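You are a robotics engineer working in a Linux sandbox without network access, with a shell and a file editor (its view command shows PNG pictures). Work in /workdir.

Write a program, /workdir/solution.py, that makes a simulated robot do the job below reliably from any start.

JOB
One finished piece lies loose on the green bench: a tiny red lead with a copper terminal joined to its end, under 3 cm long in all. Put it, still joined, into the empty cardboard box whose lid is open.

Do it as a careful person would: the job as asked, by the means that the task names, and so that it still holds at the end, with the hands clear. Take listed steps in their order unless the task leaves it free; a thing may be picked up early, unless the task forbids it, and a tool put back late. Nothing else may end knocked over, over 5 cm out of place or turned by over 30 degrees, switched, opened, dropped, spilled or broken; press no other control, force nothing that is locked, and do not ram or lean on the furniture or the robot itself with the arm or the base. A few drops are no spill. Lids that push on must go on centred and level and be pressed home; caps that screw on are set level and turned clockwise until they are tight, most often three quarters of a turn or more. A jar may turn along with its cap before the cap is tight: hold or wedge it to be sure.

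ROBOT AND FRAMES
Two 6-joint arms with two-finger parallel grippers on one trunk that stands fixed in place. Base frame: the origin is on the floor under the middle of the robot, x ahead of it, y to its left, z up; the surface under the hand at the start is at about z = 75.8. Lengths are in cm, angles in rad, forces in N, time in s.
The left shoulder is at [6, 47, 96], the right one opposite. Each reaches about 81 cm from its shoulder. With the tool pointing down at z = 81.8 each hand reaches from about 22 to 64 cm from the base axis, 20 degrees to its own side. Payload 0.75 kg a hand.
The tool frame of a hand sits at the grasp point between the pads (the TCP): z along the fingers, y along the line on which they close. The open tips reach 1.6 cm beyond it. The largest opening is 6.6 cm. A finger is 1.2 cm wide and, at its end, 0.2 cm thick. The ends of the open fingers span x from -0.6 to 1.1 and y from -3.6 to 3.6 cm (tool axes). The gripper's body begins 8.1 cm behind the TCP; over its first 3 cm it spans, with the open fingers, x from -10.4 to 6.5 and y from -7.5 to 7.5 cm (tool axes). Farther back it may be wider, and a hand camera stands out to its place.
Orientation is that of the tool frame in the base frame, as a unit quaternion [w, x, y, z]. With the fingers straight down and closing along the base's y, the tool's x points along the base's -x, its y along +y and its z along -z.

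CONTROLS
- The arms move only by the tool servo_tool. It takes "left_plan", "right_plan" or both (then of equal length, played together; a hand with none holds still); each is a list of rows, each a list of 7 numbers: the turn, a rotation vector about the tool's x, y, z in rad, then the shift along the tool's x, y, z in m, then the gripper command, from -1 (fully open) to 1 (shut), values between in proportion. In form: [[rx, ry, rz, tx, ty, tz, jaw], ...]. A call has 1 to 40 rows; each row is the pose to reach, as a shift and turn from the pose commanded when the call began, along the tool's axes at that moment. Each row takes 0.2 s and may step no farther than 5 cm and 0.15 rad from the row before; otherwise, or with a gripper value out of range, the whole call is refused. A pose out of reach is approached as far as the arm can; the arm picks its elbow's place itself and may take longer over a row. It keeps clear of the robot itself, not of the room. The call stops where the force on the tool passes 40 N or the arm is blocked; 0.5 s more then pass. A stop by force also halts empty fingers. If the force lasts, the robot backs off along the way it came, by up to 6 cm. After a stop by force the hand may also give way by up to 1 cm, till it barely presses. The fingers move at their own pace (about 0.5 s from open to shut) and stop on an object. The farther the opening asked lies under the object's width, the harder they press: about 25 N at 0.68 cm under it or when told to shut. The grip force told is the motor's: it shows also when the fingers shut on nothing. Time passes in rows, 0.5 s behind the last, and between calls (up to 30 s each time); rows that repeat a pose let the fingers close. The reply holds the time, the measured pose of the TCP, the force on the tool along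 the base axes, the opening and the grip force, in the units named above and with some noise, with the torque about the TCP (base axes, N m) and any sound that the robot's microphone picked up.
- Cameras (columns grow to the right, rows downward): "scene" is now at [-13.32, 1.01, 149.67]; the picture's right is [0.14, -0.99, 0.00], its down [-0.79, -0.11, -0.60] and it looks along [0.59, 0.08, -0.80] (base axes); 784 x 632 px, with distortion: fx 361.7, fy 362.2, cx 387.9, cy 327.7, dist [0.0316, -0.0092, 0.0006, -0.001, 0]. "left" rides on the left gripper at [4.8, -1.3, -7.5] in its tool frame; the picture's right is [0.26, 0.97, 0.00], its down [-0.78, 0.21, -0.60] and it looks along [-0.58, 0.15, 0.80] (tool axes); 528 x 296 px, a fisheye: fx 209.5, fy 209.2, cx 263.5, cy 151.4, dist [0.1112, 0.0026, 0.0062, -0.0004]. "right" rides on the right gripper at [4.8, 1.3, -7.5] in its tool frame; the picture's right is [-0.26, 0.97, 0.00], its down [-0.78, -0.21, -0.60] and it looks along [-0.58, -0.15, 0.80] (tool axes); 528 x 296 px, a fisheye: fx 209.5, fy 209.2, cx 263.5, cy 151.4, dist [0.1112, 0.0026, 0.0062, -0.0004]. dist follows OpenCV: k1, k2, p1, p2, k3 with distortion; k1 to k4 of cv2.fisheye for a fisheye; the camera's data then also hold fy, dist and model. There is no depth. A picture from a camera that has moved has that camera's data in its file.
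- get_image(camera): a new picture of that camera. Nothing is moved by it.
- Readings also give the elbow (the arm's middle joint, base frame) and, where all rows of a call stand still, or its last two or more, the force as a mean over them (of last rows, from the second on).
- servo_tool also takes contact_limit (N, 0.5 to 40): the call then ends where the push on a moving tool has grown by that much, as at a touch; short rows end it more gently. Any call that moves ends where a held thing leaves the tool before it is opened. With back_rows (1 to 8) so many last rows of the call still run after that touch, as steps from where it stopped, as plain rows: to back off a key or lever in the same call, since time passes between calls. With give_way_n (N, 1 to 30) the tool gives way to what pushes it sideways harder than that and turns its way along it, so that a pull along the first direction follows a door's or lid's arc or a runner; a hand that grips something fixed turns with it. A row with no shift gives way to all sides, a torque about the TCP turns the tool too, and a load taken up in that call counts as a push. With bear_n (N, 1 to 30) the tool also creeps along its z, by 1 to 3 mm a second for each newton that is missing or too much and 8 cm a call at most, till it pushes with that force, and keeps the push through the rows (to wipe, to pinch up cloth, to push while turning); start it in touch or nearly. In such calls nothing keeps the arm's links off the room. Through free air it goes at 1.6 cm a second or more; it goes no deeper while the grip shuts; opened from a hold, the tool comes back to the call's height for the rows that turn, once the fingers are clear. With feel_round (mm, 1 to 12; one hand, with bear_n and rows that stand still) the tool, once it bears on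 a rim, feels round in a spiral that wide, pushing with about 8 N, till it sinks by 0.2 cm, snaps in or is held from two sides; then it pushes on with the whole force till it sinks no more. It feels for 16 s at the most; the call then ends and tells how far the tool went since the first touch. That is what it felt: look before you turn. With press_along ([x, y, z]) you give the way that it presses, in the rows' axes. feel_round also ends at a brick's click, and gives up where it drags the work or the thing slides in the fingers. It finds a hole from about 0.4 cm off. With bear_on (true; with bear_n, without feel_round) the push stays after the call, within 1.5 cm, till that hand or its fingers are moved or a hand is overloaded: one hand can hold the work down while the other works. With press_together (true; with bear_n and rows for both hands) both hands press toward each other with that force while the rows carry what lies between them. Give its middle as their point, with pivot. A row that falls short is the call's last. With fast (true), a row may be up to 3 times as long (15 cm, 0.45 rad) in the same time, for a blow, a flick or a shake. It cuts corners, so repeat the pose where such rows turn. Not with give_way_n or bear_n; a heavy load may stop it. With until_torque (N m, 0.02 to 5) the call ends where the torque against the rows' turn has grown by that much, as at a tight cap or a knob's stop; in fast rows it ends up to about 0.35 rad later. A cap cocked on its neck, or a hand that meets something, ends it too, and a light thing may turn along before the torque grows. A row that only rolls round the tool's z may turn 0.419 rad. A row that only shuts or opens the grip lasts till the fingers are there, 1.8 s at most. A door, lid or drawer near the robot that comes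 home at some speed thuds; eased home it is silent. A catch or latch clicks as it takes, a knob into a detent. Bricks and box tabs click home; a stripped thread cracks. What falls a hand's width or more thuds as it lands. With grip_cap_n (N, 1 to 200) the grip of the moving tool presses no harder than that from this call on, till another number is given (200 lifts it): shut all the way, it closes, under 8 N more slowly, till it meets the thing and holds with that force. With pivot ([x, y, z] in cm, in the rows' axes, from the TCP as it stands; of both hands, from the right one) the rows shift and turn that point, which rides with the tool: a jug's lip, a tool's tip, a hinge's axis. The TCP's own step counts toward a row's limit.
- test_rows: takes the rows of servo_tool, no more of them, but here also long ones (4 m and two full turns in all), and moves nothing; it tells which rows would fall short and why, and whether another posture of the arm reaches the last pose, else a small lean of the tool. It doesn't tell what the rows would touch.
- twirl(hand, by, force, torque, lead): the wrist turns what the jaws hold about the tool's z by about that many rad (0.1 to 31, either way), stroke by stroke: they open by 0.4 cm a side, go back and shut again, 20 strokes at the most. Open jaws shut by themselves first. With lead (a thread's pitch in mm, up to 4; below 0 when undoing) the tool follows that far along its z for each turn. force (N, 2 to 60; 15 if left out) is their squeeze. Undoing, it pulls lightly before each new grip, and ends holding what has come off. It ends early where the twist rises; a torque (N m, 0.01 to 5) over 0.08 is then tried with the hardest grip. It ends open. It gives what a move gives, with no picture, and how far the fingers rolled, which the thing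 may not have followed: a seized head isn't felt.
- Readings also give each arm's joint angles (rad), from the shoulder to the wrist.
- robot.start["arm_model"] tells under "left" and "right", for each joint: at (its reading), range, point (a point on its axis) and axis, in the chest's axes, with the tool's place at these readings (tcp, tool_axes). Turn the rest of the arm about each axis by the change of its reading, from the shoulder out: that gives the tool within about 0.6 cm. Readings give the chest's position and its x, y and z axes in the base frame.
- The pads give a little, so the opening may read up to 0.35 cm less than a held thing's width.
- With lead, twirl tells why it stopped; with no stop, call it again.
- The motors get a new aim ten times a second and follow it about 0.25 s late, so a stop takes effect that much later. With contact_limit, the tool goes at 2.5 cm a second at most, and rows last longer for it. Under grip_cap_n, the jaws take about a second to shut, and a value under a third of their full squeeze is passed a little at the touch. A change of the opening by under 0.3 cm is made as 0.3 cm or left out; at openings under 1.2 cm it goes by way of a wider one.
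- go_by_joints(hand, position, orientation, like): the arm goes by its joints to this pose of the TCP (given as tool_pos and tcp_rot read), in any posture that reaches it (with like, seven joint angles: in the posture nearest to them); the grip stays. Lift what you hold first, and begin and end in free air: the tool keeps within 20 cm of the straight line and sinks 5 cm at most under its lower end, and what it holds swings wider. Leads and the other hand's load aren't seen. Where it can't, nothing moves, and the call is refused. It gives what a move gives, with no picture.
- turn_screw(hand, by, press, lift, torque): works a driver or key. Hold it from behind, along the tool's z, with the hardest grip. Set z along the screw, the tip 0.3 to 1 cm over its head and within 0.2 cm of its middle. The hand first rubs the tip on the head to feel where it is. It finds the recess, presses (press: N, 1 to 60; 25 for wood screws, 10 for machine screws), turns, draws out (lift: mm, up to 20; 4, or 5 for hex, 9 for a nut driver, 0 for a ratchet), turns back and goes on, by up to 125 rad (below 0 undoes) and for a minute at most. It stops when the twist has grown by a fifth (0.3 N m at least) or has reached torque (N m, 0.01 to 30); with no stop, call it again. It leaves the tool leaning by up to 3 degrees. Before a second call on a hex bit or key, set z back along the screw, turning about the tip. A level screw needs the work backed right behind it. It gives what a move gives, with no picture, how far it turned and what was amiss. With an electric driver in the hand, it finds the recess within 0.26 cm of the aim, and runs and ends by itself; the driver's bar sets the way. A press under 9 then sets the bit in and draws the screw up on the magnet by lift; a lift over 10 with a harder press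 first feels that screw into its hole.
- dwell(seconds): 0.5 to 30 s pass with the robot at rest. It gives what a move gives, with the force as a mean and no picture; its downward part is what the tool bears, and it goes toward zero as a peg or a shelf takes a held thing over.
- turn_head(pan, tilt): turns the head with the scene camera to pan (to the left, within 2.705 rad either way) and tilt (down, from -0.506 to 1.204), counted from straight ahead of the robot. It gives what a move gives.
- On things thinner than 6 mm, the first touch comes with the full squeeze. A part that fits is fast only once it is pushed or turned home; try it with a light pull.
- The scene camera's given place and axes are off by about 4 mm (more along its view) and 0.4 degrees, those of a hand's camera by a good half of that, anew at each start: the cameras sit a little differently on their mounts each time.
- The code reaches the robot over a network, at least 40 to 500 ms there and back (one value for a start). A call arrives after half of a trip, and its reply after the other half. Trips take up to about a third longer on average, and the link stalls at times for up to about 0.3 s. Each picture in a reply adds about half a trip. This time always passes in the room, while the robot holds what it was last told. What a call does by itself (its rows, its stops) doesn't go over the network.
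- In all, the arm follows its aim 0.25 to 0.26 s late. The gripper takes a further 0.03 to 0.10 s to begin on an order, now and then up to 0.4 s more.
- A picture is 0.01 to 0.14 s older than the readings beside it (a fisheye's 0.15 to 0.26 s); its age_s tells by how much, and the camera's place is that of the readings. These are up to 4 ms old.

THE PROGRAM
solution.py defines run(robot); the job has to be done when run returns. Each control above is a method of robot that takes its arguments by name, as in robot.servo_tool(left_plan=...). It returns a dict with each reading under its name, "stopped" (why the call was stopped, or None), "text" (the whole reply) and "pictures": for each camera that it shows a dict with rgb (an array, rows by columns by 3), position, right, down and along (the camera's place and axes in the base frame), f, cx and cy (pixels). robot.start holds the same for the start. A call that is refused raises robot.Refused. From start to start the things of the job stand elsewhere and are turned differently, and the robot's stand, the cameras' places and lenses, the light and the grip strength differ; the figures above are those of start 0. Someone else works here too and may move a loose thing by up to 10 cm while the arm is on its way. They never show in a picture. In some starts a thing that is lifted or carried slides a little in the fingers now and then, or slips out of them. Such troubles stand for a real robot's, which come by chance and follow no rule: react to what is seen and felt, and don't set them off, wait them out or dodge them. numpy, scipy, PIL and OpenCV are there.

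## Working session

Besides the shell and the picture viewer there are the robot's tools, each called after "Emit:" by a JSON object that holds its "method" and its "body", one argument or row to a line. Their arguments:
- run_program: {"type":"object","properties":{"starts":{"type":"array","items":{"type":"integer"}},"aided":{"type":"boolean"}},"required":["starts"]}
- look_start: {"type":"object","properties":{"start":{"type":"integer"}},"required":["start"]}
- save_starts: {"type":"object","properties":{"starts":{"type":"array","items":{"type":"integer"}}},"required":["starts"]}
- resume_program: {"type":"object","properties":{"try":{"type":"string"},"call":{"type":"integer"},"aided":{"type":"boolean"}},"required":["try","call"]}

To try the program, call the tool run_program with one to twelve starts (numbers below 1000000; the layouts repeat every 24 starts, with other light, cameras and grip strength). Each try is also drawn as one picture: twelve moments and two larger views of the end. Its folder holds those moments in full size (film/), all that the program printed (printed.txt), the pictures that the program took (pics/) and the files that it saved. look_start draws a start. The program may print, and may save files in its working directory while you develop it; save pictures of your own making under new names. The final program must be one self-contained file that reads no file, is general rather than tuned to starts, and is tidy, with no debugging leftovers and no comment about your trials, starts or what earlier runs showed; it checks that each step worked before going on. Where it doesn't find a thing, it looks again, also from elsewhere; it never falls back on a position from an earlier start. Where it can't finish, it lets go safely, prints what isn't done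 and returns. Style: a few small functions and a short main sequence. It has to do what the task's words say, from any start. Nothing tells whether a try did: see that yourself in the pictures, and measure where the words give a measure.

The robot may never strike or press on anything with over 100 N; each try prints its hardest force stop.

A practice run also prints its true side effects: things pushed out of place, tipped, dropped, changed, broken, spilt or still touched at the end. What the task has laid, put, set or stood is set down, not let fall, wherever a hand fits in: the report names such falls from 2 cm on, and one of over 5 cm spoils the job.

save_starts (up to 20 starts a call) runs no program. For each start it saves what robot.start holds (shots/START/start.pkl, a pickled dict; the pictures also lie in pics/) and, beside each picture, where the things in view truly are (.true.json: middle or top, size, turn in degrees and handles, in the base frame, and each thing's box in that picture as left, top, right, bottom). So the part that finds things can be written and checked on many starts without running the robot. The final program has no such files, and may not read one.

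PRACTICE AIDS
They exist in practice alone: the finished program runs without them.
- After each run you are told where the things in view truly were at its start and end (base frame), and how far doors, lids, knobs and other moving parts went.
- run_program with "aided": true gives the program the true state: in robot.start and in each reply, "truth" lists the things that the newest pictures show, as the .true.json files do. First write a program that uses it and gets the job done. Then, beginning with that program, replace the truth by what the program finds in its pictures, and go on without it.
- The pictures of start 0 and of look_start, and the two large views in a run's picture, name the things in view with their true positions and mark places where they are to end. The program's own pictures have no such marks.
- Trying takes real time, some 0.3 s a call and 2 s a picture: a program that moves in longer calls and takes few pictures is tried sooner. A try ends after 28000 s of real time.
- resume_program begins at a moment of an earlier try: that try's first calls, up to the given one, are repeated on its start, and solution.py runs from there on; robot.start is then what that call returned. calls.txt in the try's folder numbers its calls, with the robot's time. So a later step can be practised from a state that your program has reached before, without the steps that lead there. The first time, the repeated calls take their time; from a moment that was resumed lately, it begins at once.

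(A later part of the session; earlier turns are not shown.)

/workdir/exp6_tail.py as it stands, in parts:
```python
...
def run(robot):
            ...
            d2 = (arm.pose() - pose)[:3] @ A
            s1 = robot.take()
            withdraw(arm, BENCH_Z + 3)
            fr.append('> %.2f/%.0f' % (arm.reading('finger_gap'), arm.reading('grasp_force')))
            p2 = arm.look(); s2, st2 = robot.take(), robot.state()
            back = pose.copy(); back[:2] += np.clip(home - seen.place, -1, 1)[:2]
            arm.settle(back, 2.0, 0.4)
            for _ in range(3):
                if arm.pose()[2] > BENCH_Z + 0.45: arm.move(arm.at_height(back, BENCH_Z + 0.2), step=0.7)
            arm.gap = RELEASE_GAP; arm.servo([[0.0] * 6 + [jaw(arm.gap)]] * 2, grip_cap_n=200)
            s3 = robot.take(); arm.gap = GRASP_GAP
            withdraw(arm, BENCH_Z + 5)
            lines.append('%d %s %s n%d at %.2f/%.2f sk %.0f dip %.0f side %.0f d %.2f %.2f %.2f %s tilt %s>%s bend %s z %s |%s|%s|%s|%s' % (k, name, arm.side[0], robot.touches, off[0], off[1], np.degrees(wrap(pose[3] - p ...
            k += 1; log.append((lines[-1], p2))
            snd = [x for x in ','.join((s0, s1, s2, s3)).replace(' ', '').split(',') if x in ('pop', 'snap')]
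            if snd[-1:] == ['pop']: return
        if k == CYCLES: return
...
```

Emit:
{"method": "run_program", "body": {
  "starts": [14,17,24,30,35,25],
  "aided": true
}}

```text
start 14: the program ran to its end; ended at 578 s after 436 calls; force stops 0; side effects: none; picture: runs/031_start14/film.png
truly, at the start (base frame, cm): packing box middle [46.7, 12.2, 79.2], turned -13.0 degrees; packing box lid middle [49.9, 26.1, 86.4], turned to 150.0 degrees (shut 0.0, open 150.0); power bank middle [35.5, 37.0, 77.1], turned -98.0 degrees; earphone cord middle [46.1, 36.2, 76.1]; parts scale tare button middle [58.4, 5.5, 77.9], slid to -0.0 (shut 0.0, open 0.2); parts scoop middle [66.0, -15.0, 77.6], turned 0.0 degrees; used blue glove middle [46.7, 47.0, 81.3]; teal scrap pail middle [46.4, 47.4, 81.3], turned -90.0 degrees; earphone middle [39.3, 46.2, 76.7], turned -85.0 degrees
truly, at the end (base frame, cm): joined copper terminal middle [36.4, -5.5, 76.1], turned 76.0 degrees; packing box middle [46.7, 12.2, 79.2], turned -13.0 degrees; joined red lead middle [37.7, -5.7, 76.2], turned 75.0 degrees; parts scale tare button middle [58.4, 5.5, 77.9], slid to -0.0 (shut 0.0, open 0.2); parts scoop middle [66.0, -15.0, 77.6], turned 0.0 degrees; packing box lid middle [49.9, 26.1, 86.4], turned to 150.0 degrees (shut 0.0, open 150.0); parts scale middle [67.0, 11.0, 76.9], turned -90.0 degrees; power bank middle [35.5, 37.0, 77.1], turned -98.0 degrees; earphone cord middle [46.1, 36.2, 76.1]
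truly, parts that move: packing box lid turns from 0 (shut) to 150 (open) degrees: 150 at the start, 150 to 150 on the way, 150 at the end; parts scale tare button slides from 0 (shut) to 2 (open) mm: -0 at the start, -0 to -0 on the way, -0 at the end
14 cycles

start 17: the program ran to its end; ended at 90 s after 66 calls; force stops 0; side effects: lead came off; picture: runs/031_start17/film.png
truly, at the start (base frame, cm): packing box middle [36.6, 3.2, 79.2], turned -1.0 degrees; packing box lid middle [36.9, 17.5, 86.4], turned to 150.0 degrees (shut 0.0, open 150.0); parts scale tare button middle [58.4, -4.5, 77.9], slid to -0.0 (shut 0.0, open 0.2); parts scoop middle [66.0, -25.0, 77.6], turned 0.0 degrees; power bank middle [35.5, 27.0, 77.1], turned -98.0 degrees; earphone cord middle [46.1, 26.2, 76.1]; parts scale middle [67.0, 1.0, 76.9], turned -90.0 degrees
truly, at the end (base frame, cm): joined copper terminal middle [36.5, -15.4, 76.2], turned -8.0 degrees; packing box middle [36.6, 3.2, 79.2], turned -1.0 degrees; joined red lead middle [38.2, -14.8, 76.2], turned -100.0 degrees; parts scale tare button middle [58.4, -4.5, 77.9], slid to -0.0 (shut 0.0, open 0.2); parts scoop middle [66.0, -25.0, 77.6], turned 0.0 degrees; packing box lid middle [36.9, 17.5, 86.4], turned to 150.0 degrees (shut 0.0, open 150.0); parts scale middle [67.0, 1.0, 76.9], turned -90.0 degrees; tea bottle cap middle [53.3, 50.7, 93.3], turned -162.0 degrees; earphone middle [39.3, 36.2, 76.7], turned -85.0 degrees; used blue glove middle [46.7, 37.0, 81.3]; power bank middle [35.5, 27.0, 77.1], turned -98.0 degrees; teal scrap pail middle [46.4, 37.4, 81.3], turned -90.0 degrees; phone middle [40.6, 49.8, 76.4], turned -102.0 degrees; earphone jack middle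 [56.6, 20.0, 76.3], turned -90.0 degrees; tea bottle middle [53.3, 50.7, 85.0], turned -162.0 degrees; earphone cord middle [46.1, 26.2, 76.1]
truly, parts that move: packing box lid turns from 0 (shut) to 150 (open) degrees: 150 at the start, 150 to 150 on the way, 150 at the end; parts scale tare button slides from 0 (shut) to 2 (open) mm: -0 at the start, -0 to -0 on the way, -0 at the end; nipper handle turns from 0 (shut) to 13 (open) degrees: -0 at the start, -0 to -0 on the way, -0 at the end
2 cycles

start 24: the program ran to its end; ended at 483 s after 373 calls; force stops 0; side effects: none; picture: runs/031_start24/film.png
truly, at the start (base frame, cm): packing box middle [42.7, 19.5, 79.2], turned -12.0 degrees; packing box lid middle [45.6, 33.5, 86.4], turned to 150.0 degrees (shut 0.0, open 150.0); parts scale tare button middle [58.4, 5.5, 77.9], slid to -0.0 (shut 0.0, open 0.2); parts scoop middle [66.0, -15.0, 77.6], turned 0.0 degrees; power bank middle [35.5, 37.0, 77.1], turned -98.0 degrees; earphone cord middle [46.1, 36.2, 76.1]; used blue glove middle [46.7, 47.0, 81.3]
truly, at the end (base frame, cm): joined copper terminal middle [37.0, -4.6, 76.2], turned 68.0 degrees; packing box middle [42.7, 19.5, 79.2], turned -12.0 degrees; joined red lead middle [38.0, -4.9, 76.2], turned 68.0 degrees; parts scoop middle [66.0, -15.0, 77.6], turned 0.0 degrees; parts scale middle [67.0, 11.0, 76.9], turned -90.0 degrees; packing box lid middle [45.6, 33.5, 86.4], turned to 150.0 degrees (shut 0.0, open 150.0); power bank middle [35.5, 37.0, 77.1], turned -98.0 degrees
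truly, parts that move: packing box lid turns from 0 (shut) to 150 (open) degrees: 150 at the start, 150 to 150 on the way, 150 at the end; parts scale tare button slides from 0 (shut) to 2 (open) mm: -0 at the start, -0 to -0 on the way, -0 at the end
14 cycles

start 30: the program ran to its end; ended at 172 s after 117 calls; force stops 0; side effects: lead was pushed out of place; lead came off; picture: runs/031_start30/film.png
truly, at the start (base frame, cm): packing box middle [53.0, 1.9, 79.2], turned -35.0 degrees; packing box lid middle [61.1, 13.6, 86.4], turned to 150.0 degrees (shut 0.0, open 150.0); parts scoop middle [57.3, -36.1, 77.6], turned -45.0 degrees
truly, at the end (base frame, cm): joined copper terminal middle [43.8, -10.0, 76.1], turned 153.0 degrees; packing box middle [53.0, 1.9, 79.2], turned -35.0 degrees; joined red lead middle [44.4, -9.4, 76.2], turned -125.0 degrees; packing box lid middle [61.1, 13.6, 86.4], turned to 150.0 degrees (shut 0.0, open 150.0); parts scoop middle [57.3, -36.1, 77.6], turned -45.0 degrees; parts scale middle [76.4, -18.4, 76.9], turned -135.0 degrees; earphone jack middle [82.4, 2.4, 76.3], turned -135.0 degrees; earphone cord middle [79.4, 14.2, 76.1]; power bank middle [72.5, 22.3, 77.1], turned -143.0 degrees
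truly, parts that move: packing box lid turns from 0 (shut) to 150 (open) degrees: 150 at the start, 150 to 150 on the way, 150 at the end; parts scale tare button slides from 0 (shut) to 2 (open) mm: -0 at the start, -0 to -0 on the way, -0 at the end
3 cycles

start 35: the program ran to its end; ended at 397 s after 398 calls; force stops 0; side effects: none; picture: runs/031_start35/film.png
truly, at the start (base frame, cm): joined copper terminal middle [32.0, -15.0, 76.3], turned 0.0 degrees; packing box middle [34.4, 13.2, 79.2], turned -88.0 degrees; packing box lid middle [48.7, 13.6, 86.4], turned to 150.0 degrees (shut 0.0, open 150.0); joined red lead middle [33.1, -14.9, 76.2], turned 0.0 degrees; power bank middle [30.5, 27.0, 77.1], turned -98.0 degrees; earphone cord middle [41.1, 26.2, 76.1]; parts scale tare button middle [53.4, -4.5, 77.9], slid to -0.0 (shut 0.0, open 0.2); used blue glove middle [41.7, 37.0, 81.3]; teal scrap pail middle [41.4, 37.4, 81.3], turned -90.0 degrees; parts scoop middle [61.0, -25.0, 77.6], turned 0.0 degrees; earphone middle [34.3, 36.2, 76.7], turned -85.0 degrees; parts scale middle [62.0, 1.0, 76.9], turned -90.0 degrees; tea bottle cap middle [48.3, 50.7, 93.3], turned -162.0 degrees
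truly, at the end (base frame, cm): joined copper terminal middle [31.8, -14.7, 76.2], turned 102.0 degrees; packing box middle [34.4, 13.2, 79.2], turned -88.0 degrees; joined red lead middle [32.8, -14.3, 76.2], turned 102.0 degrees; parts scale tare button middle [53.4, -4.5, 77.9], slid to -0.0 (shut 0.0, open 0.2); tea bottle cap middle [48.3, 50.7, 93.3], turned -162.0 degrees; parts scoop middle [61.0, -25.0, 77.6], turned 0.0 degrees; used blue glove middle [41.7, 37.0, 81.3]; packing box lid middle [48.7, 13.6, 86.4], turned to 150.0 degrees (shut 0.0, open 150.0); teal scrap pail middle [41.4, 37.4, 81.3], turned -90.0 degrees; earphone middle [34.3, 36.2, 76.7], turned -85.0 degrees; parts scale middle [62.0, 1.0, 76.9], turned -90.0 degrees; power bank middle [30.5, 27.0, 77.1], turned -98.0 degrees; phone middle [35.6, 49.8, 76.4], turned -102.0 degrees; tea bottle middle [48.3, 50.7, 85.0], turned -162.0 degrees; earphone cord middle [41.1, 26.2, 76.1]; earphone jack middle [51.6, 20.0, 76.3], turned -90.0 degrees
truly, parts that move: packing box lid turns from 0 (shut) to 150 (open) degrees: 150 at the start, 150 to 150 on the way, 150 at the end; parts scale tare button slides from 0 (shut) to 2 (open) mm: -0 at the start, -0 to -0 on the way, -0 at the end; nipper handle turns from 0 (shut) to 13 (open) degrees: -0 at the start, -0 to -0 on the way, -0 at the end
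14 cycles

start 25: the program ran to its end; ended at 379 s after 375 calls; force stops 0; side effects: none; picture: runs/031_start25/film.png
truly, at the start (base frame, cm): packing box middle [37.4, 8.5, 79.2], turned -6.0 degrees; packing box lid middle [39.0, 22.7, 86.4], turned to 150.0 degrees (shut 0.0, open 150.0); parts scale tare button middle [53.4, 0.5, 77.9], slid to -0.0 (shut 0.0, open 0.2); power bank middle [30.5, 32.0, 77.1], turned -98.0 degrees; earphone cord middle [41.1, 31.2, 76.1]; parts scoop middle [61.0, -20.0, 77.6], turned 0.0 degrees; earphone jack middle [51.6, 25.0, 76.3], turned -90.0 degrees; used blue glove middle [41.7, 42.0, 81.3]; parts scale middle [62.0, 6.0, 76.9], turned -90.0 degrees; teal scrap pail middle [41.4, 42.4, 81.3], turned -90.0 degrees; earphone middle [34.3, 41.2, 76.7], turned -85.0 degrees
truly, at the end (base frame, cm): joined copper terminal middle [32.4, -10.2, 76.3], turned 66.0 degrees; packing box middle [37.4, 8.5, 79.2], turned -6.0 degrees; joined red lead middle [33.5, -9.9, 76.2], turned 13.0 degrees; parts scale tare button middle [53.4, 0.5, 77.9], slid to -0.0 (shut 0.0, open 0.2); parts scoop middle [61.0, -20.0, 77.6], turned 0.0 degrees; used blue glove middle [41.7, 42.0, 81.3]; packing box lid middle [39.0, 22.7, 86.4], turned to 150.0 degrees (shut 0.0, open 150.0); tea bottle cap middle [48.3, 55.7, 93.3], turned -162.0 degrees; teal scrap pail middle [41.4, 42.4, 81.3], turned -90.0 degrees; power bank middle [30.5, 32.0, 77.1], turned -98.0 degrees; earphone middle [34.3, 41.2, 76.7], turned -85.0 degrees; parts scale middle [62.0, 6.0, 76.9], turned -90.0 degrees; phone middle [35.6, 54.8, 76.4], turned -102.0 degrees; tea bottle middle [48.3, 55.7, 85.0], turned -162.0 degrees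; earphone cord middle [41.1, 31.2, 76.1]
truly, parts that move: packing box lid turns from 0 (shut) to 150 (open) degrees: 150 at the start, 150 to 150 on the way, 150 at the end; parts scale tare button slides from 0 (shut) to 2 (open) mm: -0 at the start, -0 to -0 on the way, -0 at the end
14 cycles
```

```bash
cd /workdir; for d in runs/031_*; do echo == $d; cat $d/lines.txt; done
```

```text
== runs/031_start14
0 G l n2 at 0.48/-0.03 sk -3 dip 8 side -3 d -0.14 0.05 -0.06 1.37/1 1.04/2 0.50/1 0.25/33 > 0.25/33 tilt 87>88 bend -1,-10 z 78.4 |-|-|-|-
1 H l n1 at 0.25/0.31 sk -2 dip 9 side -4 d -0.11 0.12 -0.03 0.25/33 > 0.25/33 tilt 87>89 bend 0,5 z 78.3 |-|-|-|-
2 S l n1 at 0.28/0.17 sk -2 dip 8 side -4 d -0.13 0.08 -0.05 1.22/2 0.97/3 0.36/1 0.32/8 0.32/8 > 0.32/7 tilt 87>91 bend 0,-1 z 78.5 |-|-|-|-
3 G l n1 at 0.19/0.22 sk -1 dip 9 side -4 d -0.10 0.05 -0.04 1.30/2 0.86/2 0.58/1 0.25/33 > 0.25/34 tilt 87>90 bend 0,92 z 78.6 |-|-|-|-
4 H l n2 at 0.13/-0.08 sk 1 dip 8 side -5 d -0.12 0.00 -0.08 0.25/33 > 0.25/33 tilt 87>88 bend 0,2 z 78.6 |-|-|-|-
5 S l n1 at -0.08/0.19 sk -1 dip 9 side -4 d -0.36 0.11 -0.04 1.40/3 0.76/0 0.36/0 0.29/9 0.29/9 > 0.29/9 tilt 87>107 bend 0,-7 z 79.0 |-|-|-|-
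6 G l n2 at 0.13/0.09 sk -2 dip 8 side -5 d -0.26 0.10 -0.02 1.33/1 0.94/1 0.50/2 0.22/33 > 0.22/33 tilt 87>88 bend 0,53 z 78.5 |-|-|-|-
7 H l n1 at 0.13/0.27 sk -3 dip 9 side -4 d -0.10 -0.06 -0.04 0.22/33 > 0.22/33 tilt 87>87 bend 0,36 z 78.4 |-|-|-|-
8 S l n2 at 0.21/0.17 sk -3 dip 8 side -5 d -0.22 0.03 -0.05 1.37/1 1.08/0 0.61/2 0.29/8 0.29/8 > 0.29/7 tilt 87>89 bend -1,12 z 78.3 |-|-|-|pop,snap
9 G l n2 at 0.40/-0.33 sk -2 dip 8 side -4 d -0.14 -0.08 -0.04 1.37/1 0.97/1 0.43/1 0.25/32 > 0.25/33 tilt 90>90 bend 0,7 z 78.6 |-|-|-|-
10 H l n2 at -0.14/-0.09 sk -2 dip 9 side -4 d -0.12 -0.13 -0.04 0.22/33 > 0.22/32 tilt 90>94 bend 0,-10 z 78.5 |-|-|-|-
11 S l n2 at 0.12/0.25 sk -2 dip 8 side -3 d -0.19 -0.13 -0.06 1.33/2 1.04/1 0.54/1 0.29/8 0.29/8 > 0.29/8 tilt 90>90 bend 0,6 z 78.4 |-|-|-|-
12 G l n2 at 0.33/0.04 sk 0 dip 9 side -4 d -0.22 0.15 -0.06 1.37/1 0.97/3 0.43/1 0.25/33 > 0.25/33 tilt 90>90 bend 0,4 z 78.5 |-|-|-|-
13 H l n1 at 0.21/0.23 sk -1 dip 9 side -3 d -0.12 0.07 -0.05 0.22/33 > 0.22/33 tilt 87>89 bend 0,0 z 78.4 |-|-|-|pop
== runs/031_start17
0 G r n2 at 0.27/0.10 sk -1 dip -1 side 1 d -0.05 -0.15 -0.01 1.26/0 0.90/0 0.50/0 0.25/33 > 0.25/33 tilt 87>88 bend 0,0 z 79.3 |-|-|-|-
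1 H r n1 at 0.12/-0.13 sk -5 dip 1 side 3 d -0.04 0.48 -0.01 0.22/33 > 0.22/33 tilt 87>87 bend 3,-18 z 76.2 |-|pop|-|-
== runs/031_start24
0 G l n2 at 0.32/-0.02 sk -4 dip 8 side -5 d -0.11 0.21 -0.07 1.34/2 0.95/1 0.42/0 0.26/24 > 0.26/24 tilt 87>88 bend 0,-15 z 78.9 |-|-|-|-
1 H l n1 at 0.13/0.24 sk -3 dip 9 side -4 d -0.12 0.06 -0.01 0.24/25 > 0.24/24 tilt 87>88 bend 0,1 z 78.7 |-|-|-|-
2 S l n1 at -0.06/0.06 sk -2 dip 9 side -5 d -0.22 0.15 -0.09 1.36/2 0.95/3 0.41/3 0.27/9 0.27/8 > 0.27/8 tilt 87>92 bend 0,1 z 78.7 |-|-|-|-
3 G l n1 at 0.03/0.28 sk -2 dip 9 side -5 d -0.27 0.12 -0.05 1.43/2 0.88/1 0.51/1 0.24/24 > 0.24/24 tilt 89>90 bend 0,0 z 78.7 |-|-|-|-
4 H l n1 at 0.22/0.16 sk -3 dip 8 side -5 d -0.13 0.12 -0.08 0.24/24 > 0.24/24 tilt 89>89 bend 0,0 z 78.7 |-|-|-|-
5 S l n1 at 0.23/0.34 sk -5 dip 9 side -4 d -0.20 0.00 -0.05 1.39/3 0.92/2 0.41/0 0.27/8 0.27/8 > 0.27/8 tilt 89>90 bend 0,0 z 78.6 |-|-|-|-
6 G l n1 at 0.40/0.24 sk -3 dip 10 side -4 d -0.17 0.04 -0.04 1.43/2 0.94/2 0.58/0 0.24/24 > 0.24/24 tilt 89>90 bend 0,0 z 78.7 |-|-|-|-
7 H l n2 at 0.32/-0.22 sk -2 dip 10 side -4 d -0.19 -0.03 -0.08 0.24/24 > 0.24/24 tilt 89>91 bend 0,0 z 78.6 |-|-|-|-
8 S l n1 at 0.14/0.12 sk -2 dip 9 side -3 d -0.20 0.03 -0.05 1.29/3 1.05/2 0.53/1 0.27/8 0.27/8 > 0.27/8 tilt 89>90 bend -1,0 z 78.7 |-|-|-|-
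9 G l n1 at 0.36/0.04 sk -1 dip 9 side -4 d -0.27 0.05 -0.04 1.29/0 0.85/1 0.56/2 0.24/24 > 0.24/24 tilt 89>89 bend 0,0 z 78.8 |-|-|-|-
10 H l n1 at -0.13/0.05 sk -3 dip 9 side -4 d -0.15 0.13 -0.05 0.24/24 > 0.24/24 tilt 89>90 bend -1,0 z 78.5 |-|-|-|-
11 S l n1 at 0.08/0.26 sk -0 dip 10 side -4 d -0.28 -0.04 -0.07 1.38/2 1.05/2 0.56/1 0.27/9 0.27/8 > 0.27/8 tilt 89>90 bend 0,0 z 78.7 |-|-|-|-
12 G l n1 at 0.23/0.33 sk -3 dip 9 side -3 d -0.16 0.13 -0.04 1.39/2 0.83/1 0.59/0 0.24/24 > 0.24/24 tilt 89>90 bend 0,0 z 78.8 |-|-|-|-
13 H l n1 at 0.33/0.34 sk -3 dip 9 side -3 d -0.16 -0.07 -0.05 0.24/24 > 0.24/24 tilt 89>89 bend 0,0 z 78.6 |-|-|-|-
== runs/031_start25
0 G r n1 at 0.29/-0.33 sk 4 dip 5 side -0 d -0.03 -0.23 -0.01 1.37/0 0.96/1 0.60/0 0.26/20 > 0.26/20 tilt 87>86 bend 0,-19 z 79.3 |-|pop|-|snap
1 H r n1 at 0.27/0.03 sk 0 dip -1 side -3 d 0.09 -0.06 -0.04 0.24/20 > 0.24/20 tilt 90>90 bend 0,-1 z 79.1 |-|-|-|-
2 S r n1 at 0.29/-0.06 sk -3 dip 1 side -1 d 0.04 0.00 0.01 1.32/0 0.89/1 0.41/0 0.29/8 0.29/9 > 0.29/9 tilt 90>90 bend 0,0 z 79.0 |-|-|-|-
3 G r n1 at 0.25/-0.11 sk 5 dip 4 side -3 d -0.16 -0.08 -0.04 1.22/0 0.86/0 0.48/0 0.24/20 > 0.24/20 tilt 90>89 bend 0,-1 z 79.2 |-|-|-|-
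4 H r n1 at 0.20/-0.02 sk 6 dip 2 side -1 d -0.01 0.11 -0.03 0.24/20 > 0.24/20 tilt 90>90 bend -1,-1 z 79.2 |-|-|-|-
5 S r n1 at 0.29/0.08 sk -1 dip 4 side -3 d -0.08 0.11 -0.07 1.32/0 0.82/0 0.48/0 0.26/9 0.26/8 > 0.26/9 tilt 90>90 bend 0,0 z 79.2 |-|-|-|-
6 G r n1 at 0.37/-0.01 sk 3 dip 3 side -2 d 0.09 -0.05 -0.06 1.32/0 0.84/0 0.58/0 0.24/20 > 0.24/20 tilt 90>89 bend 0,0 z 79.2 |-|-|-|-
7 H r n1 at 0.25/-0.06 sk 3 dip 5 side 0 d 0.06 -0.19 -0.00 0.24/20 > 0.24/20 tilt 90>89 bend 0,-1 z 79.3 |-|-|-|-
8 S r n1 at 0.39/-0.18 sk 1 dip 2 side -3 d -0.04 0.16 -0.05 1.34/1 0.84/1 0.48/0 0.26/9 0.26/9 > 0.26/8 tilt 90>89 bend 0,0 z 79.2 |-|-|-|-
9 G r n1 at 0.35/-0.09 sk -3 dip 3 side 3 d -0.18 -0.00 -0.05 1.27/0 0.96/0 0.41/0 0.24/21 > 0.24/20 tilt 90>89 bend 0,0 z 79.2 |-|-|-|-
10 H r n1 at 0.49/0.09 sk -7 dip 3 side 2 d 0.01 0.17 -0.01 0.24/20 > 0.24/20 tilt 90>89 bend 0,1 z 79.3 |-|-|-|-
11 S r n1 at 0.02/-0.14 sk -2 dip 3 side -0 d -0.13 -0.08 -0.01 1.39/1 0.98/1 0.38/0 0.29/9 0.29/9 > 0.29/9 tilt 90>91 bend -1,0 z 79.2 |-|-|-|-
12 G r n3 at 0.16/0.23 sk -3 dip -1 side -1 d -0.03 0.06 -0.02 1.32/0 0.86/0 0.55/0 0.26/20 > 0.26/20 tilt 88>88 bend 0,56 z 79.2 |-|-|-|-
13 H r n2 at 0.11/-0.09 sk -2 dip -1 side 2 d 0.04 0.20 0.00 0.26/20 > 0.26/20 tilt 88>88 bend 0,47 z 79.1 |-|-|-|-
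== runs/031_start30
0 G r n3 at 0.20/-0.14 sk 9 dip 4 side 2 d -0.01 -0.11 0.00 1.34/2 1.00/2 0.58/1 0.26/23 > 0.26/23 tilt 87>87 bend 0,0 z 78.5 |-|-|-|-
1 H r n1 at 0.48/0.19 sk 6 dip -0 side -3 d 0.02 -0.13 -0.03 0.26/23 > 0.26/23 tilt 87>89 bend -1,24 z 78.4 |-|-|-|-
2 S r n2 at 0.20/0.35 sk -2 dip -1 side 0 d -0.04 0.09 -0.02 1.44/3 1.10/3 0.70/2 0.28/12 0.28/11 > 0.29/7 tilt 90>90 bend 0,-10 z 78.6 |-|-|-|pop
== runs/031_start35
0 G r n1 at -0.06/0.04 sk 1 dip 2 side 2 d 0.19 0.01 -0.03 1.34/0 0.90/0 0.51/0 0.24/33 > 0.24/33 tilt 87>87 bend 0,0 z 79.3 |-|-|-|-
1 H r n1 at 0.28/0.15 sk 3 dip -1 side -1 d -0.04 -0.18 -0.01 0.24/33 > 0.24/33 tilt 87>88 bend 0,0 z 79.1 |-|-|-|-
2 S r n1 at 0.29/0.03 sk 0 dip -2 side 0 d 0.08 0.17 -0.03 1.30/2 1.07/3 0.58/1 0.29/8 0.29/8 > 0.29/8 tilt 87>88 bend -1,5 z 79.1 |-|-|-|-
3 G r n1 at 0.40/0.05 sk 5 dip 1 side -1 d 0.02 0.02 -0.02 1.26/0 0.94/0 0.45/0 0.24/33 > 0.24/33 tilt 87>88 bend -1,18 z 79.0 |-|-|-|-
4 H r n1 at 0.23/0.03 sk -0 dip -1 side 1 d -0.01 -0.06 0.02 0.26/33 > 0.26/33 tilt 87>88 bend 0,-46 z 79.2 |-|-|-|-
5 S r n1 at 0.28/-0.03 sk -1 dip 3 side 1 d -0.04 0.30 -0.02 1.33/2 1.10/2 0.66/2 0.24/18 0.24/18 > 0.24/17 tilt 88>89 bend 0,0 z 79.3 |-|-|-|-
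6 G r n1 at -0.00/0.03 sk -1 dip -1 side 1 d 0.12 0.00 -0.04 1.26/0 0.93/0 0.48/0 0.22/33 > 0.22/33 tilt 90>89 bend 0,0 z 79.0 |-|-|-|-
7 H r n1 at 0.40/0.12 sk -3 dip 2 side -3 d -0.00 -0.05 -0.03 0.22/33 > 0.22/33 tilt 90>90 bend 0,0 z 78.9 |-|-|-|-
8 S r n2 at 0.26/0.02 sk -2 dip -0 side 1 d -0.05 0.10 -0.02 1.47/2 0.98/1 0.35/1 0.29/8 0.29/8 > 0.29/8 tilt 90>90 bend 0,0 z 78.9 |-|-|-|-
9 G r n1 at 0.15/-0.07 sk 1 dip 1 side 3 d 0.06 0.04 -0.05 1.30/0 0.80/1 0.53/0 0.22/33 > 0.22/33 tilt 90>90 bend 0,-1 z 79.1 |-|-|-|-
10 H r n1 at 0.40/0.10 sk -0 dip -0 side 0 d 0.00 0.09 0.03 0.22/32 > 0.22/33 tilt 89>90 bend 0,0 z 79.0 |-|-|-|-
11 S r n1 at 0.24/-0.05 sk 1 dip 3 side -1 d 0.00 0.22 -0.03 1.42/0 0.80/1 0.35/0 0.27/8 0.27/8 > 0.29/8 tilt 89>90 bend 0,0 z 79.0 |-|-|-|-
12 G r n5 at 0.23/0.29 sk 3 dip 3 side -0 d -0.24 -0.18 0.02 1.26/0 0.96/0 0.53/0 0.22/33 > 0.22/33 tilt 89>90 bend 0,0 z 79.3 |-|-|-|-
13 H r n1 at 0.14/0.15 sk 2 dip 3 side -1 d -0.10 -0.09 0.01 0.22/33 > 0.22/33 tilt 89>89 bend 0,0 z 79.0 |-|-|-|-
```

```bash
cd /workdir && cat > plan6.py <<'E'
SEED, CYCLES = 2, 10
_staged = lambda gaps, **o: [((g, g), o) for g in gaps]
_CLOSERS = {'G': _staged((1.3, 0.9, 0.5, 0.15)), 'H': [((1.3, 0.9, 0.55, 0.15), {})]}
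def CHOOSE(rng, k):
    name = 'GH'[rng.integers(2)]
    return name, _CLOSERS[name], rng.uniform(-0.35, -0.15), rng.uniform(-0.1, 0.1), rng.uniform(0.05, 0.2), rng.uniform(-0.05, 0.05)
E
sed -i 's/BENCH_Z + 0.45: arm.move(arm.at_height(back, BENCH_Z + 0.2), step=0.7)/BENCH_Z + 0.8: arm.move(arm.at_height(back, BENCH_Z + 0.55), step=0.7)/' exp6_tail.py
cat core.py exp6_tail.py plan6.py > solution.py; python -c "import solution"
```

```text
(no output)
```

Emit:
{"method": "run_program", "body": {
  "starts": [14,17,24,30,35,25],
  "aided": true
}}

```text
start 14: the program ran to its end; ended at 65 s after 45 calls; force stops 0; side effects: lead was pushed out of place; lead came off; picture: runs/032_start14/film.png
truly, at the start (base frame, cm): packing box middle [46.7, 12.2, 79.2], turned -13.0 degrees; packing box lid middle [49.9, 26.1, 86.4], turned to 150.0 degrees (shut 0.0, open 150.0); power bank middle [35.5, 37.0, 77.1], turned -98.0 degrees; earphone cord middle [46.1, 36.2, 76.1]; parts scale tare button middle [58.4, 5.5, 77.9], slid to -0.0 (shut 0.0, open 0.2); parts scoop middle [66.0, -15.0, 77.6], turned 0.0 degrees; used blue glove middle [46.7, 47.0, 81.3]; teal scrap pail middle [46.4, 47.4, 81.3], turned -90.0 degrees; earphone middle [39.3, 46.2, 76.7], turned -85.0 degrees
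truly, at the end (base frame, cm): joined copper terminal middle [36.7, -4.4, 76.2], turned -41.0 degrees; packing box middle [46.7, 12.2, 79.2], turned -13.0 degrees; joined red lead middle [37.6, -5.0, 76.2], turned -103.0 degrees; parts scale tare button middle [58.4, 5.5, 77.9], slid to -0.0 (shut 0.0, open 0.2); parts scoop middle [66.0, -15.0, 77.6], turned 0.0 degrees; packing box lid middle [49.9, 26.1, 86.4], turned to 150.0 degrees (shut 0.0, open 150.0); parts scale middle [67.0, 11.0, 76.9], turned -90.0 degrees; power bank middle [35.5, 37.0, 77.1], turned -98.0 degrees; earphone cord middle [46.1, 36.2, 76.1]
truly, parts that move: packing box lid turns from 0 (shut) to 150 (open) degrees: 150 at the start, 150 to 150 on the way, 150 at the end; parts scale tare button slides from 0 (shut) to 2 (open) mm: -0 at the start, -0 to -0 on the way, -0 at the end
1 cycles

start 17: the program ran to its end; ended at 371 s after 276 calls; force stops 0; side effects: none; picture: runs/032_start17/film.png
truly, at the start (base frame, cm): packing box middle [36.6, 3.2, 79.2], turned -1.0 degrees; packing box lid middle [36.9, 17.5, 86.4], turned to 150.0 degrees (shut 0.0, open 150.0); parts scale tare button middle [58.4, -4.5, 77.9], slid to -0.0 (shut 0.0, open 0.2); parts scoop middle [66.0, -25.0, 77.6], turned 0.0 degrees; power bank middle [35.5, 27.0, 77.1], turned -98.0 degrees; earphone cord middle [46.1, 26.2, 76.1]; parts scale middle [67.0, 1.0, 76.9], turned -90.0 degrees
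truly, at the end (base frame, cm): joined copper terminal middle [37.0, -14.8, 76.3], turned -24.0 degrees; packing box middle [36.6, 3.2, 79.2], turned -1.0 degrees; joined red lead middle [38.0, -15.2, 76.2], turned -24.0 degrees; parts scale tare button middle [58.4, -4.5, 77.9], slid to -0.0 (shut 0.0, open 0.2); parts scoop middle [66.0, -25.0, 77.6], turned 0.0 degrees; packing box lid middle [36.9, 17.5, 86.4], turned to 150.0 degrees (shut 0.0, open 150.0); parts scale middle [67.0, 1.0, 76.9], turned -90.0 degrees; tea bottle cap middle [53.3, 50.7, 93.3], turned -162.0 degrees; earphone middle [39.3, 36.2, 76.7], turned -85.0 degrees; used blue glove middle [46.7, 37.0, 81.3]; power bank middle [35.5, 27.0, 77.1], turned -98.0 degrees; teal scrap pail middle [46.4, 37.4, 81.3], turned -90.0 degrees; phone middle [40.6, 49.8, 76.4], turned -102.0 degrees; tea bottle middle [53.3, 50.7, 85.0], turned -162.0 degrees; earphone cord middle [46.1, 26.2, 76.1]; nipper handle middle [37.9, 68.3, 76.5], turned to -0.0 degrees (shut 0.0, open 13.0)
truly, parts that move: packing box lid turns from 0 (shut) to 150 (open) degrees: 150 at the start, 150 to 150 on the way, 150 at the end; parts scale tare button slides from 0 (shut) to 2 (open) mm: -0 at the start, -0 to -0 on the way, -0 at the end; nipper handle turns from 0 (shut) to 13 (open) degrees: -0 at the start, -0 to -0 on the way, -0 at the end
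10 cycles

start 24: the program ran to its end; ended at 387 s after 296 calls; force stops 0; side effects: terminal on the floor; lead on the floor; picture: runs/032_start24/film.png
truly, at the start (base frame, cm): packing box middle [42.7, 19.5, 79.2], turned -12.0 degrees; packing box lid middle [45.6, 33.5, 86.4], turned to 150.0 degrees (shut 0.0, open 150.0); parts scale tare button middle [58.4, 5.5, 77.9], slid to -0.0 (shut 0.0, open 0.2); parts scoop middle [66.0, -15.0, 77.6], turned 0.0 degrees; power bank middle [35.5, 37.0, 77.1], turned -98.0 degrees; earphone cord middle [46.1, 36.2, 76.1]; used blue glove middle [46.7, 47.0, 81.3]
truly, at the end (base frame, cm): packing box middle [42.7, 19.5, 79.2], turned -12.0 degrees; parts scoop middle [66.0, -15.0, 77.6], turned 0.0 degrees; parts scale middle [67.0, 11.0, 76.9], turned -90.0 degrees; packing box lid middle [45.6, 33.5, 86.4], turned to 150.0 degrees (shut 0.0, open 150.0); power bank middle [35.5, 37.0, 77.1], turned -98.0 degrees
truly, parts that move: packing box lid turns from 0 (shut) to 150 (open) degrees: 150 at the start, 150 to 150 on the way, 150 at the end; parts scale tare button slides from 0 (shut) to 2 (open) mm: -0 at the start, -0 to -0 on the way, -0 at the end
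10 cycles

start 30: the program ran to its end; ended at 396 s after 273 calls; force stops 0; side effects: none; picture: runs/032_start30/film.png
truly, at the start (base frame, cm): packing box middle [53.0, 1.9, 79.2], turned -35.0 degrees; packing box lid middle [61.1, 13.6, 86.4], turned to 150.0 degrees (shut 0.0, open 150.0); parts scoop middle [57.3, -36.1, 77.6], turned -45.0 degrees
truly, at the end (base frame, cm): joined copper terminal middle [43.1, -8.9, 76.2], turned 68.0 degrees; packing box middle [53.0, 1.9, 79.2], turned -35.0 degrees; joined red lead middle [44.1, -9.2, 76.2], turned 68.0 degrees; parts scale tare button middle [66.4, -16.2, 77.9], slid to -0.0 (shut 0.0, open 0.2); packing box lid middle [61.1, 13.6, 86.4], turned to 150.0 degrees (shut 0.0, open 150.0); parts scoop middle [57.3, -36.1, 77.6], turned -45.0 degrees; parts scale middle [76.4, -18.4, 76.9], turned -135.0 degrees; power bank middle [72.5, 22.3, 77.1], turned -143.0 degrees; earphone cord middle [79.4, 14.2, 76.1]
truly, parts that move: packing box lid turns from 0 (shut) to 150 (open) degrees: 150 at the start, 150 to 150 on the way, 150 at the end; parts scale tare button slides from 0 (shut) to 2 (open) mm: -0 at the start, -0 to -0 on the way, -0 at the end
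10 cycles

start 35: the program ran to its end; ended at 264 s after 257 calls; force stops 0; side effects: none; picture: runs/032_start35/film.png
truly, at the start (base frame, cm): joined copper terminal middle [32.0, -15.0, 76.3], turned 0.0 degrees; packing box middle [34.4, 13.2, 79.2], turned -88.0 degrees; packing box lid middle [48.7, 13.6, 86.4], turned to 150.0 degrees (shut 0.0, open 150.0); joined red lead middle [33.1, -14.9, 76.2], turned 0.0 degrees; power bank middle [30.5, 27.0, 77.1], turned -98.0 degrees; earphone cord middle [41.1, 26.2, 76.1]; parts scale tare button middle [53.4, -4.5, 77.9], slid to -0.0 (shut 0.0, open 0.2); used blue glove middle [41.7, 37.0, 81.3]; teal scrap pail middle [41.4, 37.4, 81.3], turned -90.0 degrees; parts scoop middle [61.0, -25.0, 77.6], turned 0.0 degrees; earphone middle [34.3, 36.2, 76.7], turned -85.0 degrees; parts scale middle [62.0, 1.0, 76.9], turned -90.0 degrees; tea bottle cap middle [48.3, 50.7, 93.3], turned -162.0 degrees
truly, at the end (base frame, cm): joined copper terminal middle [31.3, -14.0, 76.2], turned 62.0 degrees; packing box middle [34.4, 13.2, 79.2], turned -88.0 degrees; joined red lead middle [32.3, -14.5, 76.2], turned 62.0 degrees; parts scale tare button middle [53.4, -4.5, 77.9], slid to -0.0 (shut 0.0, open 0.2); tea bottle cap middle [48.3, 50.7, 93.3], turned -162.0 degrees; parts scoop middle [61.0, -25.0, 77.6], turned 0.0 degrees; used blue glove middle [41.7, 37.0, 81.3]; teal scrap pail middle [41.4, 37.4, 81.3], turned -90.0 degrees; packing box lid middle [48.7, 13.6, 86.4], turned to 150.0 degrees (shut 0.0, open 150.0); earphone middle [34.3, 36.2, 76.7], turned -85.0 degrees; parts scale middle [62.0, 1.0, 76.9], turned -90.0 degrees; power bank middle [30.5, 27.0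, 77.1], turned -98.0 degrees; phone middle [35.6, 49.8, 76.4], turned -102.0 degrees; tea bottle middle [48.3, 50.7, 85.0], turned -162.0 degrees; earphone cord middle [41.1, 26.2, 76.1]; nipper handle middle [32.9, 68.3, 76.5], turned to -0.0 degrees (shut 0.0, open 13.0)
truly, parts that move: packing box lid turns from 0 (shut) to 150 (open) degrees: 150 at the start, 150 to 150 on the way, 150 at the end; parts scale tare button slides from 0 (shut) to 2 (open) mm: -0 at the start, -0 to -0 on the way, -0 at the end; nipper handle turns from 0 (shut) to 13 (open) degrees: -0 at the start, -0 to -0 on the way, -0 at the end
10 cycles

start 25: the program ran to its end; ended at 288 s after 278 calls; force stops 0; side effects: none; picture: runs/032_start25/film.png
truly, at the start (base frame, cm): packing box middle [37.4, 8.5, 79.2], turned -6.0 degrees; packing box lid middle [39.0, 22.7, 86.4], turned to 150.0 degrees (shut 0.0, open 150.0); parts scale tare button middle [53.4, 0.5, 77.9], slid to -0.0 (shut 0.0, open 0.2); power bank middle [30.5, 32.0, 77.1], turned -98.0 degrees; earphone cord middle [41.1, 31.2, 76.1]; parts scoop middle [61.0, -20.0, 77.6], turned 0.0 degrees; earphone jack middle [51.6, 25.0, 76.3], turned -90.0 degrees; used blue glove middle [41.7, 42.0, 81.3]; parts scale middle [62.0, 6.0, 76.9], turned -90.0 degrees; teal scrap pail middle [41.4, 42.4, 81.3], turned -90.0 degrees; earphone middle [34.3, 41.2, 76.7], turned -85.0 degrees
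truly, at the end (base frame, cm): joined copper terminal middle [32.4, -9.1, 76.3], turned -8.0 degrees; packing box middle [37.4, 8.5, 79.2], turned -6.0 degrees; joined red lead middle [33.5, -9.1, 76.2], turned -8.0 degrees; parts scale tare button middle [53.4, 0.5, 77.9], slid to -0.0 (shut 0.0, open 0.2); parts scoop middle [61.0, -20.0, 77.6], turned 0.0 degrees; used blue glove middle [41.7, 42.0, 81.3]; packing box lid middle [39.0, 22.7, 86.4], turned to 150.0 degrees (shut 0.0, open 150.0); tea bottle cap middle [48.3, 55.7, 93.3], turned -162.0 degrees; parts scale middle [62.0, 6.0, 76.9], turned -90.0 degrees; teal scrap pail middle [41.4, 42.4, 81.3], turned -90.0 degrees; power bank middle [30.5, 32.0, 77.1], turned -98.0 degrees; earphone middle [34.3, 41.2, 76.7], turned -85.0 degrees; phone middle [35.6, 54.8, 76.4], turned -102.0 degrees; tea bottle middle [48.3, 55.7, 85.0], turned -162.0 degrees; earphone cord middle [41.1, 31.2, 76.1]
truly, parts that move: packing box lid turns from 0 (shut) to 150 (open) degrees: 150 at the start, 150 to 150 on the way, 150 at the end; parts scale tare button slides from 0 (shut) to 2 (open) mm: -0 at the start, -0 to -0 on the way, -0 at the end
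10 cycles
```

```bash
cd /workdir && for d in runs/032_*; do echo == $d; sed 's/ |-|-|-|-//' $d/lines.txt; done
```

```text
== runs/032_start14
0 G l n2 at -0.33/0.20 sk -1 dip 9 side -4 d -0.19 0.11 -0.07 1.30/1 0.83/1 0.43/0 0.32/8 > 0.32/7 tilt 87>93 bend -1,0 z 78.1 |-|-|-|pop
== runs/032_start17
0 G r n1 at -0.10/-0.09 sk 2 dip 10 side -3 d -0.25 -0.11 -0.04 1.30/0 0.97/0 0.50/0 0.22/33 > 0.29/6 tilt 87>92 bend 0,1 z 79.5
1 G r n1 at -0.27/-0.18 sk 2 dip 8 side -1 d -0.26 0.12 -0.02 1.33/0 0.83/0 0.43/0 0.79/0 > 0.32/8 tilt 87>89 bend 0,1 z 79.1
2 H r n1 at -0.11/0.01 sk 2 dip 8 side 0 d -0.02 -0.12 -0.01 0.29/4 > 0.29/4 tilt 87>88 bend 0,-1 z 79.4
3 H r n1 at -0.05/0.04 sk -4 dip 6 side -0 d -0.04 0.28 -0.01 0.94/0 > 0.29/7 tilt 87>87 bend 0,0 z 79.2
4 H r n1 at -0.24/-0.09 sk 0 dip 6 side 1 d -0.21 -0.05 -0.00 0.32/9 > 0.32/8 tilt 87>87 bend 0,0 z 79.4
5 H r n1 at -0.19/0.01 sk 5 dip 4 side -2 d -0.03 -0.02 -0.03 0.36/8 > 0.36/9 tilt 87>88 bend 0,0 z 79.0
6 H r n1 at -0.15/0.01 sk 7 dip 4 side -0 d -0.05 0.22 0.01 0.36/9 > 0.36/8 tilt 87>87 bend 0,0 z 79.2
7 H r n4 at -0.17/0.01 sk 7 dip 9 side -2 d -0.04 -0.00 -0.01 0.32/8 > 0.32/8 tilt 87>88 bend 0,1 z 79.3
8 H r n1 at -0.24/-0.09 sk 6 dip 3 side 1 d -0.13 0.43 -0.04 0.32/8 > 0.29/6 tilt 87>87 bend 0,-1 z 79.2
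9 H r n2 at -0.36/0.08 sk 6 dip 11 side 1 d -0.14 -0.02 0.01 0.32/8 > 0.32/9 tilt 87>88 bend 0,-1 z 79.4
== runs/032_start24
0 G l n1 at -0.14/0.12 sk -3 dip 8 side -5 d -0.11 0.19 -0.10 1.33/1 0.90/2 0.46/1 0.24/24 > 0.31/4 tilt 87>90 bend 0,0 z 78.9
1 G l n1 at -0.22/0.21 sk -2 dip 9 side -4 d -0.10 0.18 -0.05 1.29/0 0.78/0 0.56/0 0.31/4 > 0.31/4 tilt 89>92 bend 0,0 z 79.1
2 H l n1 at -0.33/0.26 sk 0 dip 9 side -4 d -0.10 0.12 -0.04 0.31/4 > 0.31/4 tilt 89>91 bend 0,0 z 78.2
3 H l n1 at -0.27/0.23 sk -1 dip 9 side -4 d -0.07 0.18 -0.01 0.31/4 > 0.31/4 tilt 89>90 bend 0,0 z 78.7
4 G l n1 at -0.25/0.28 sk 2 dip 9 side -5 d -0.15 0.29 -0.08 1.33/2 0.94/2 0.53/1 0.31/4 > 0.31/4 tilt 89>90 bend 0,0 z 78.6
5 G l n1 at -0.31/0.15 sk -1 dip 8 side -5 d -0.16 0.18 -0.06 1.38/3 1.00/1 0.54/1 0.31/4 > 0.31/4 tilt 89>90 bend 0,0 z 78.3
6 H l n1 at -0.37/0.30 sk -1 dip 9 side -5 d -0.07 0.14 -0.08 0.31/4 > 0.31/4 tilt 89>98 bend 0,0 z 78.7
7 G l n5 at -0.16/-0.23 sk -6 dip 9 side -5 d -0.18 0.20 -0.10 1.34/2 0.97/2 0.54/2 0.29/4 > 0.31/4 tilt 89>90 bend 0,0 z 78.7
8 G l n1 at -0.31/0.15 sk -3 dip 9 side -5 d -0.13 0.18 -0.07 1.33/1 0.94/2 0.54/1 0.31/5 > 0.31/5 tilt 89>90 bend 0,0 z 77.6
9 H l n1 at -0.42/0.33 sk -4 dip 10 side -5 d -0.11 0.05 -0.02 0.10/0 > 0.09/0 tilt 89>None bend None z 0 |-|thud|thud|-
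== runs/032_start25
0 H r n1 at -0.26/-0.20 sk 2 dip 7 side 1 d -0.26 -0.01 0.02 0.36/7 > 0.36/7 tilt 87>87 bend 0,0 z 79.5
1 G r n1 at -0.13/-0.15 sk -1 dip 6 side -2 d -0.05 0.07 0.00 1.32/0 0.89/2 0.53/0 0.29/4 > 0.29/4 tilt 87>93 bend 0,0 z 79.2
2 H r n1 at -0.38/-0.13 sk 3 dip 5 side -1 d 0.00 -0.04 -0.01 0.29/5 > 0.29/5 tilt 89>89 bend 0,0 z 79.0
3 H r n3 at -0.28/0.27 sk 4 dip 5 side 2 d -0.24 -0.09 -0.01 0.29/5 > 0.29/5 tilt 89>90 bend 0,0 z 79.4
4 G r n1 at -0.35/-0.11 sk -2 dip 8 side 0 d -0.12 0.20 0.02 1.39/2 1.15/4 0.72/4 0.43/4 > 0.29/5 tilt 89>90 bend 0,0 z 79.1
5 H r n1 at -0.25/-0.08 sk -8 dip 8 side -2 d -0.07 -0.10 -0.01 0.29/5 > 0.29/5 tilt 89>89 bend 0,0 z 79.3
6 H r n1 at -0.34/-0.05 sk -2 dip 10 side 3 d -0.22 -0.08 0.00 0.29/4 > 0.29/4 tilt 89>89 bend 0,0 z 79.4
7 G r n1 at -0.38/-0.06 sk -3 dip 10 side 2 d -0.12 -0.25 -0.00 1.32/0 0.84/0 0.55/0 0.29/5 > 0.29/5 tilt 89>91 bend 0,0 z 79.4
8 H r n1 at -0.27/-0.10 sk -2 dip 10 side 3 d -0.21 -0.06 -0.01 0.79/0 > 0.29/4 tilt 89>92 bend 0,0 z 79.3
9 H r n3 at -0.53/-0.34 sk -3 dip 6 side 2 d -0.26 0.05 -0.04 0.36/7 > 0.36/7 tilt 87>87 bend 0,0 z 79.5
== runs/032_start30
0 H r n1 at -0.26/0.11 sk 9 dip 11 side -1 d 0.01 -0.05 -0.01 0.30/4 > 0.30/4 tilt 87>96 bend 0,0 z 78.4
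1 H r n1 at -0.14/-0.02 sk 7 dip 8 side 2 d -0.11 -0.07 0.01 0.31/23 > 0.36/7 tilt 87>87 bend 0,-1 z 78.6
2 H r n1 at -0.21/-0.06 sk 6 dip 4 side -3 d 0.01 0.04 -0.02 0.79/0 > 0.36/8 tilt 87>89 bend 0,1 z 78.3
3 G r n1 at -0.13/-0.16 sk 4 dip 5 side -1 d -0.01 -0.02 0.01 1.30/0 1.03/2 0.49/1 0.23/23 > 0.30/4 tilt 89>90 bend 0,0 z 78.2
4 G r n1 at -0.24/-0.35 sk 1 dip 7 side -0 d -0.01 -0.33 -0.01 1.30/0 0.95/0 0.62/0 0.29/5 > 0.30/5 tilt 89>93 bend 0,0 z 78.1
5 H r n1 at -0.38/0.33 sk 8 dip 4 side 0 d -0.00 -0.04 0.01 0.31/3 > 0.31/4 tilt 89>90 bend 0,0 z 78.6
6 G r n1 at -0.27/-0.09 sk 3 dip 11 side 1 d -0.09 -0.25 0.01 1.37/2 1.00/2 0.55/2 1.10/0 > 0.30/4 tilt 89>90 bend 0,0 z 78.8
7 G r n3 at -0.05/-0.05 sk -1 dip 11 side 3 d -0.13 -0.12 -0.01 1.34/2 0.95/2 0.49/1 1.06/0 > 0.30/4 tilt 89>91 bend 0,0 z 78.9
8 G r n1 at -0.09/0.19 sk 7 dip 6 side -2 d 0.01 0.02 -0.03 1.37/2 0.97/1 0.46/1 0.29/4 > 0.30/4 tilt 89>90 bend 0,0 z 78.3
9 H r n1 at -0.16/0.13 sk -0 dip 7 side -2 d -0.01 -0.22 -0.01 0.30/3 > 0.30/4 tilt 89>92 bend 0,0 z 78.4
== runs/032_start35
0 H r n1 at -0.46/0.12 sk -1 dip 6 side 2 d -0.07 0.11 -0.02 0.34/8 > 0.34/8 tilt 87>91 bend 0,-1 z 79.4
1 G r n1 at -0.19/-0.01 sk 6 dip 8 side 1 d -0.20 -0.23 -0.01 1.30/1 1.02/2 0.46/0 0.34/9 > 0.34/8 tilt 87>88 bend 0,0 z 79.3
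2 G r n1 at -0.44/0.11 sk -1 dip 3 side 3 d 0.04 0.11 -0.03 1.26/0 0.98/1 0.46/0 0.29/33 > 0.34/8 tilt 87>88 bend 0,0 z 79.2
3 G r n1 at -0.24/-0.07 sk -1 dip 10 side 1 d -0.16 -0.03 0.02 1.26/0 0.94/0 0.46/0 1.07/0 > 0.35/9 tilt 87>88 bend 0,-1 z 79.2
4 G r n1 at -0.45/-0.09 sk -5 dip 7 side -2 d 0.00 0.07 0.01 1.31/0 0.82/0 0.46/0 0.35/8 > 0.34/8 tilt 87>90 bend 0,2 z 78.9
5 G r n2 at -0.14/-0.07 sk 0 dip 6 side 1 d -0.01 0.05 -0.01 1.34/3 0.96/2 0.51/2 0.29/6 > 0.29/6 tilt 89>89 bend 0,0 z 79.0
6 G r n1 at -0.21/-0.08 sk 3 dip 5 side 0 d -0.03 -0.02 0.05 1.34/1 0.98/3 0.53/1 0.29/6 > 0.29/6 tilt 90>91 bend 0,0 z 78.9
7 H r n1 at -0.27/0.17 sk 8 dip 10 side 2 d -0.06 0.01 -0.02 0.29/5 > 0.29/5 tilt 89>89 bend 0,0 z 79.0
8 G r n1 at -0.29/0.00 sk 0 dip 5 side -1 d -0.15 0.04 -0.02 1.26/0 0.94/1 0.50/0 0.30/7 > 0.29/7 tilt 90>88 bend 0,0 z 79.0
9 G r n1 at -0.23/0.23 sk 6 dip 4 side 1 d -0.04 -0.21 0.00 1.39/2 0.98/0 0.56/0 0.30/5 > 0.30/5 tilt 89>91 bend 0,0 z 79.0
```

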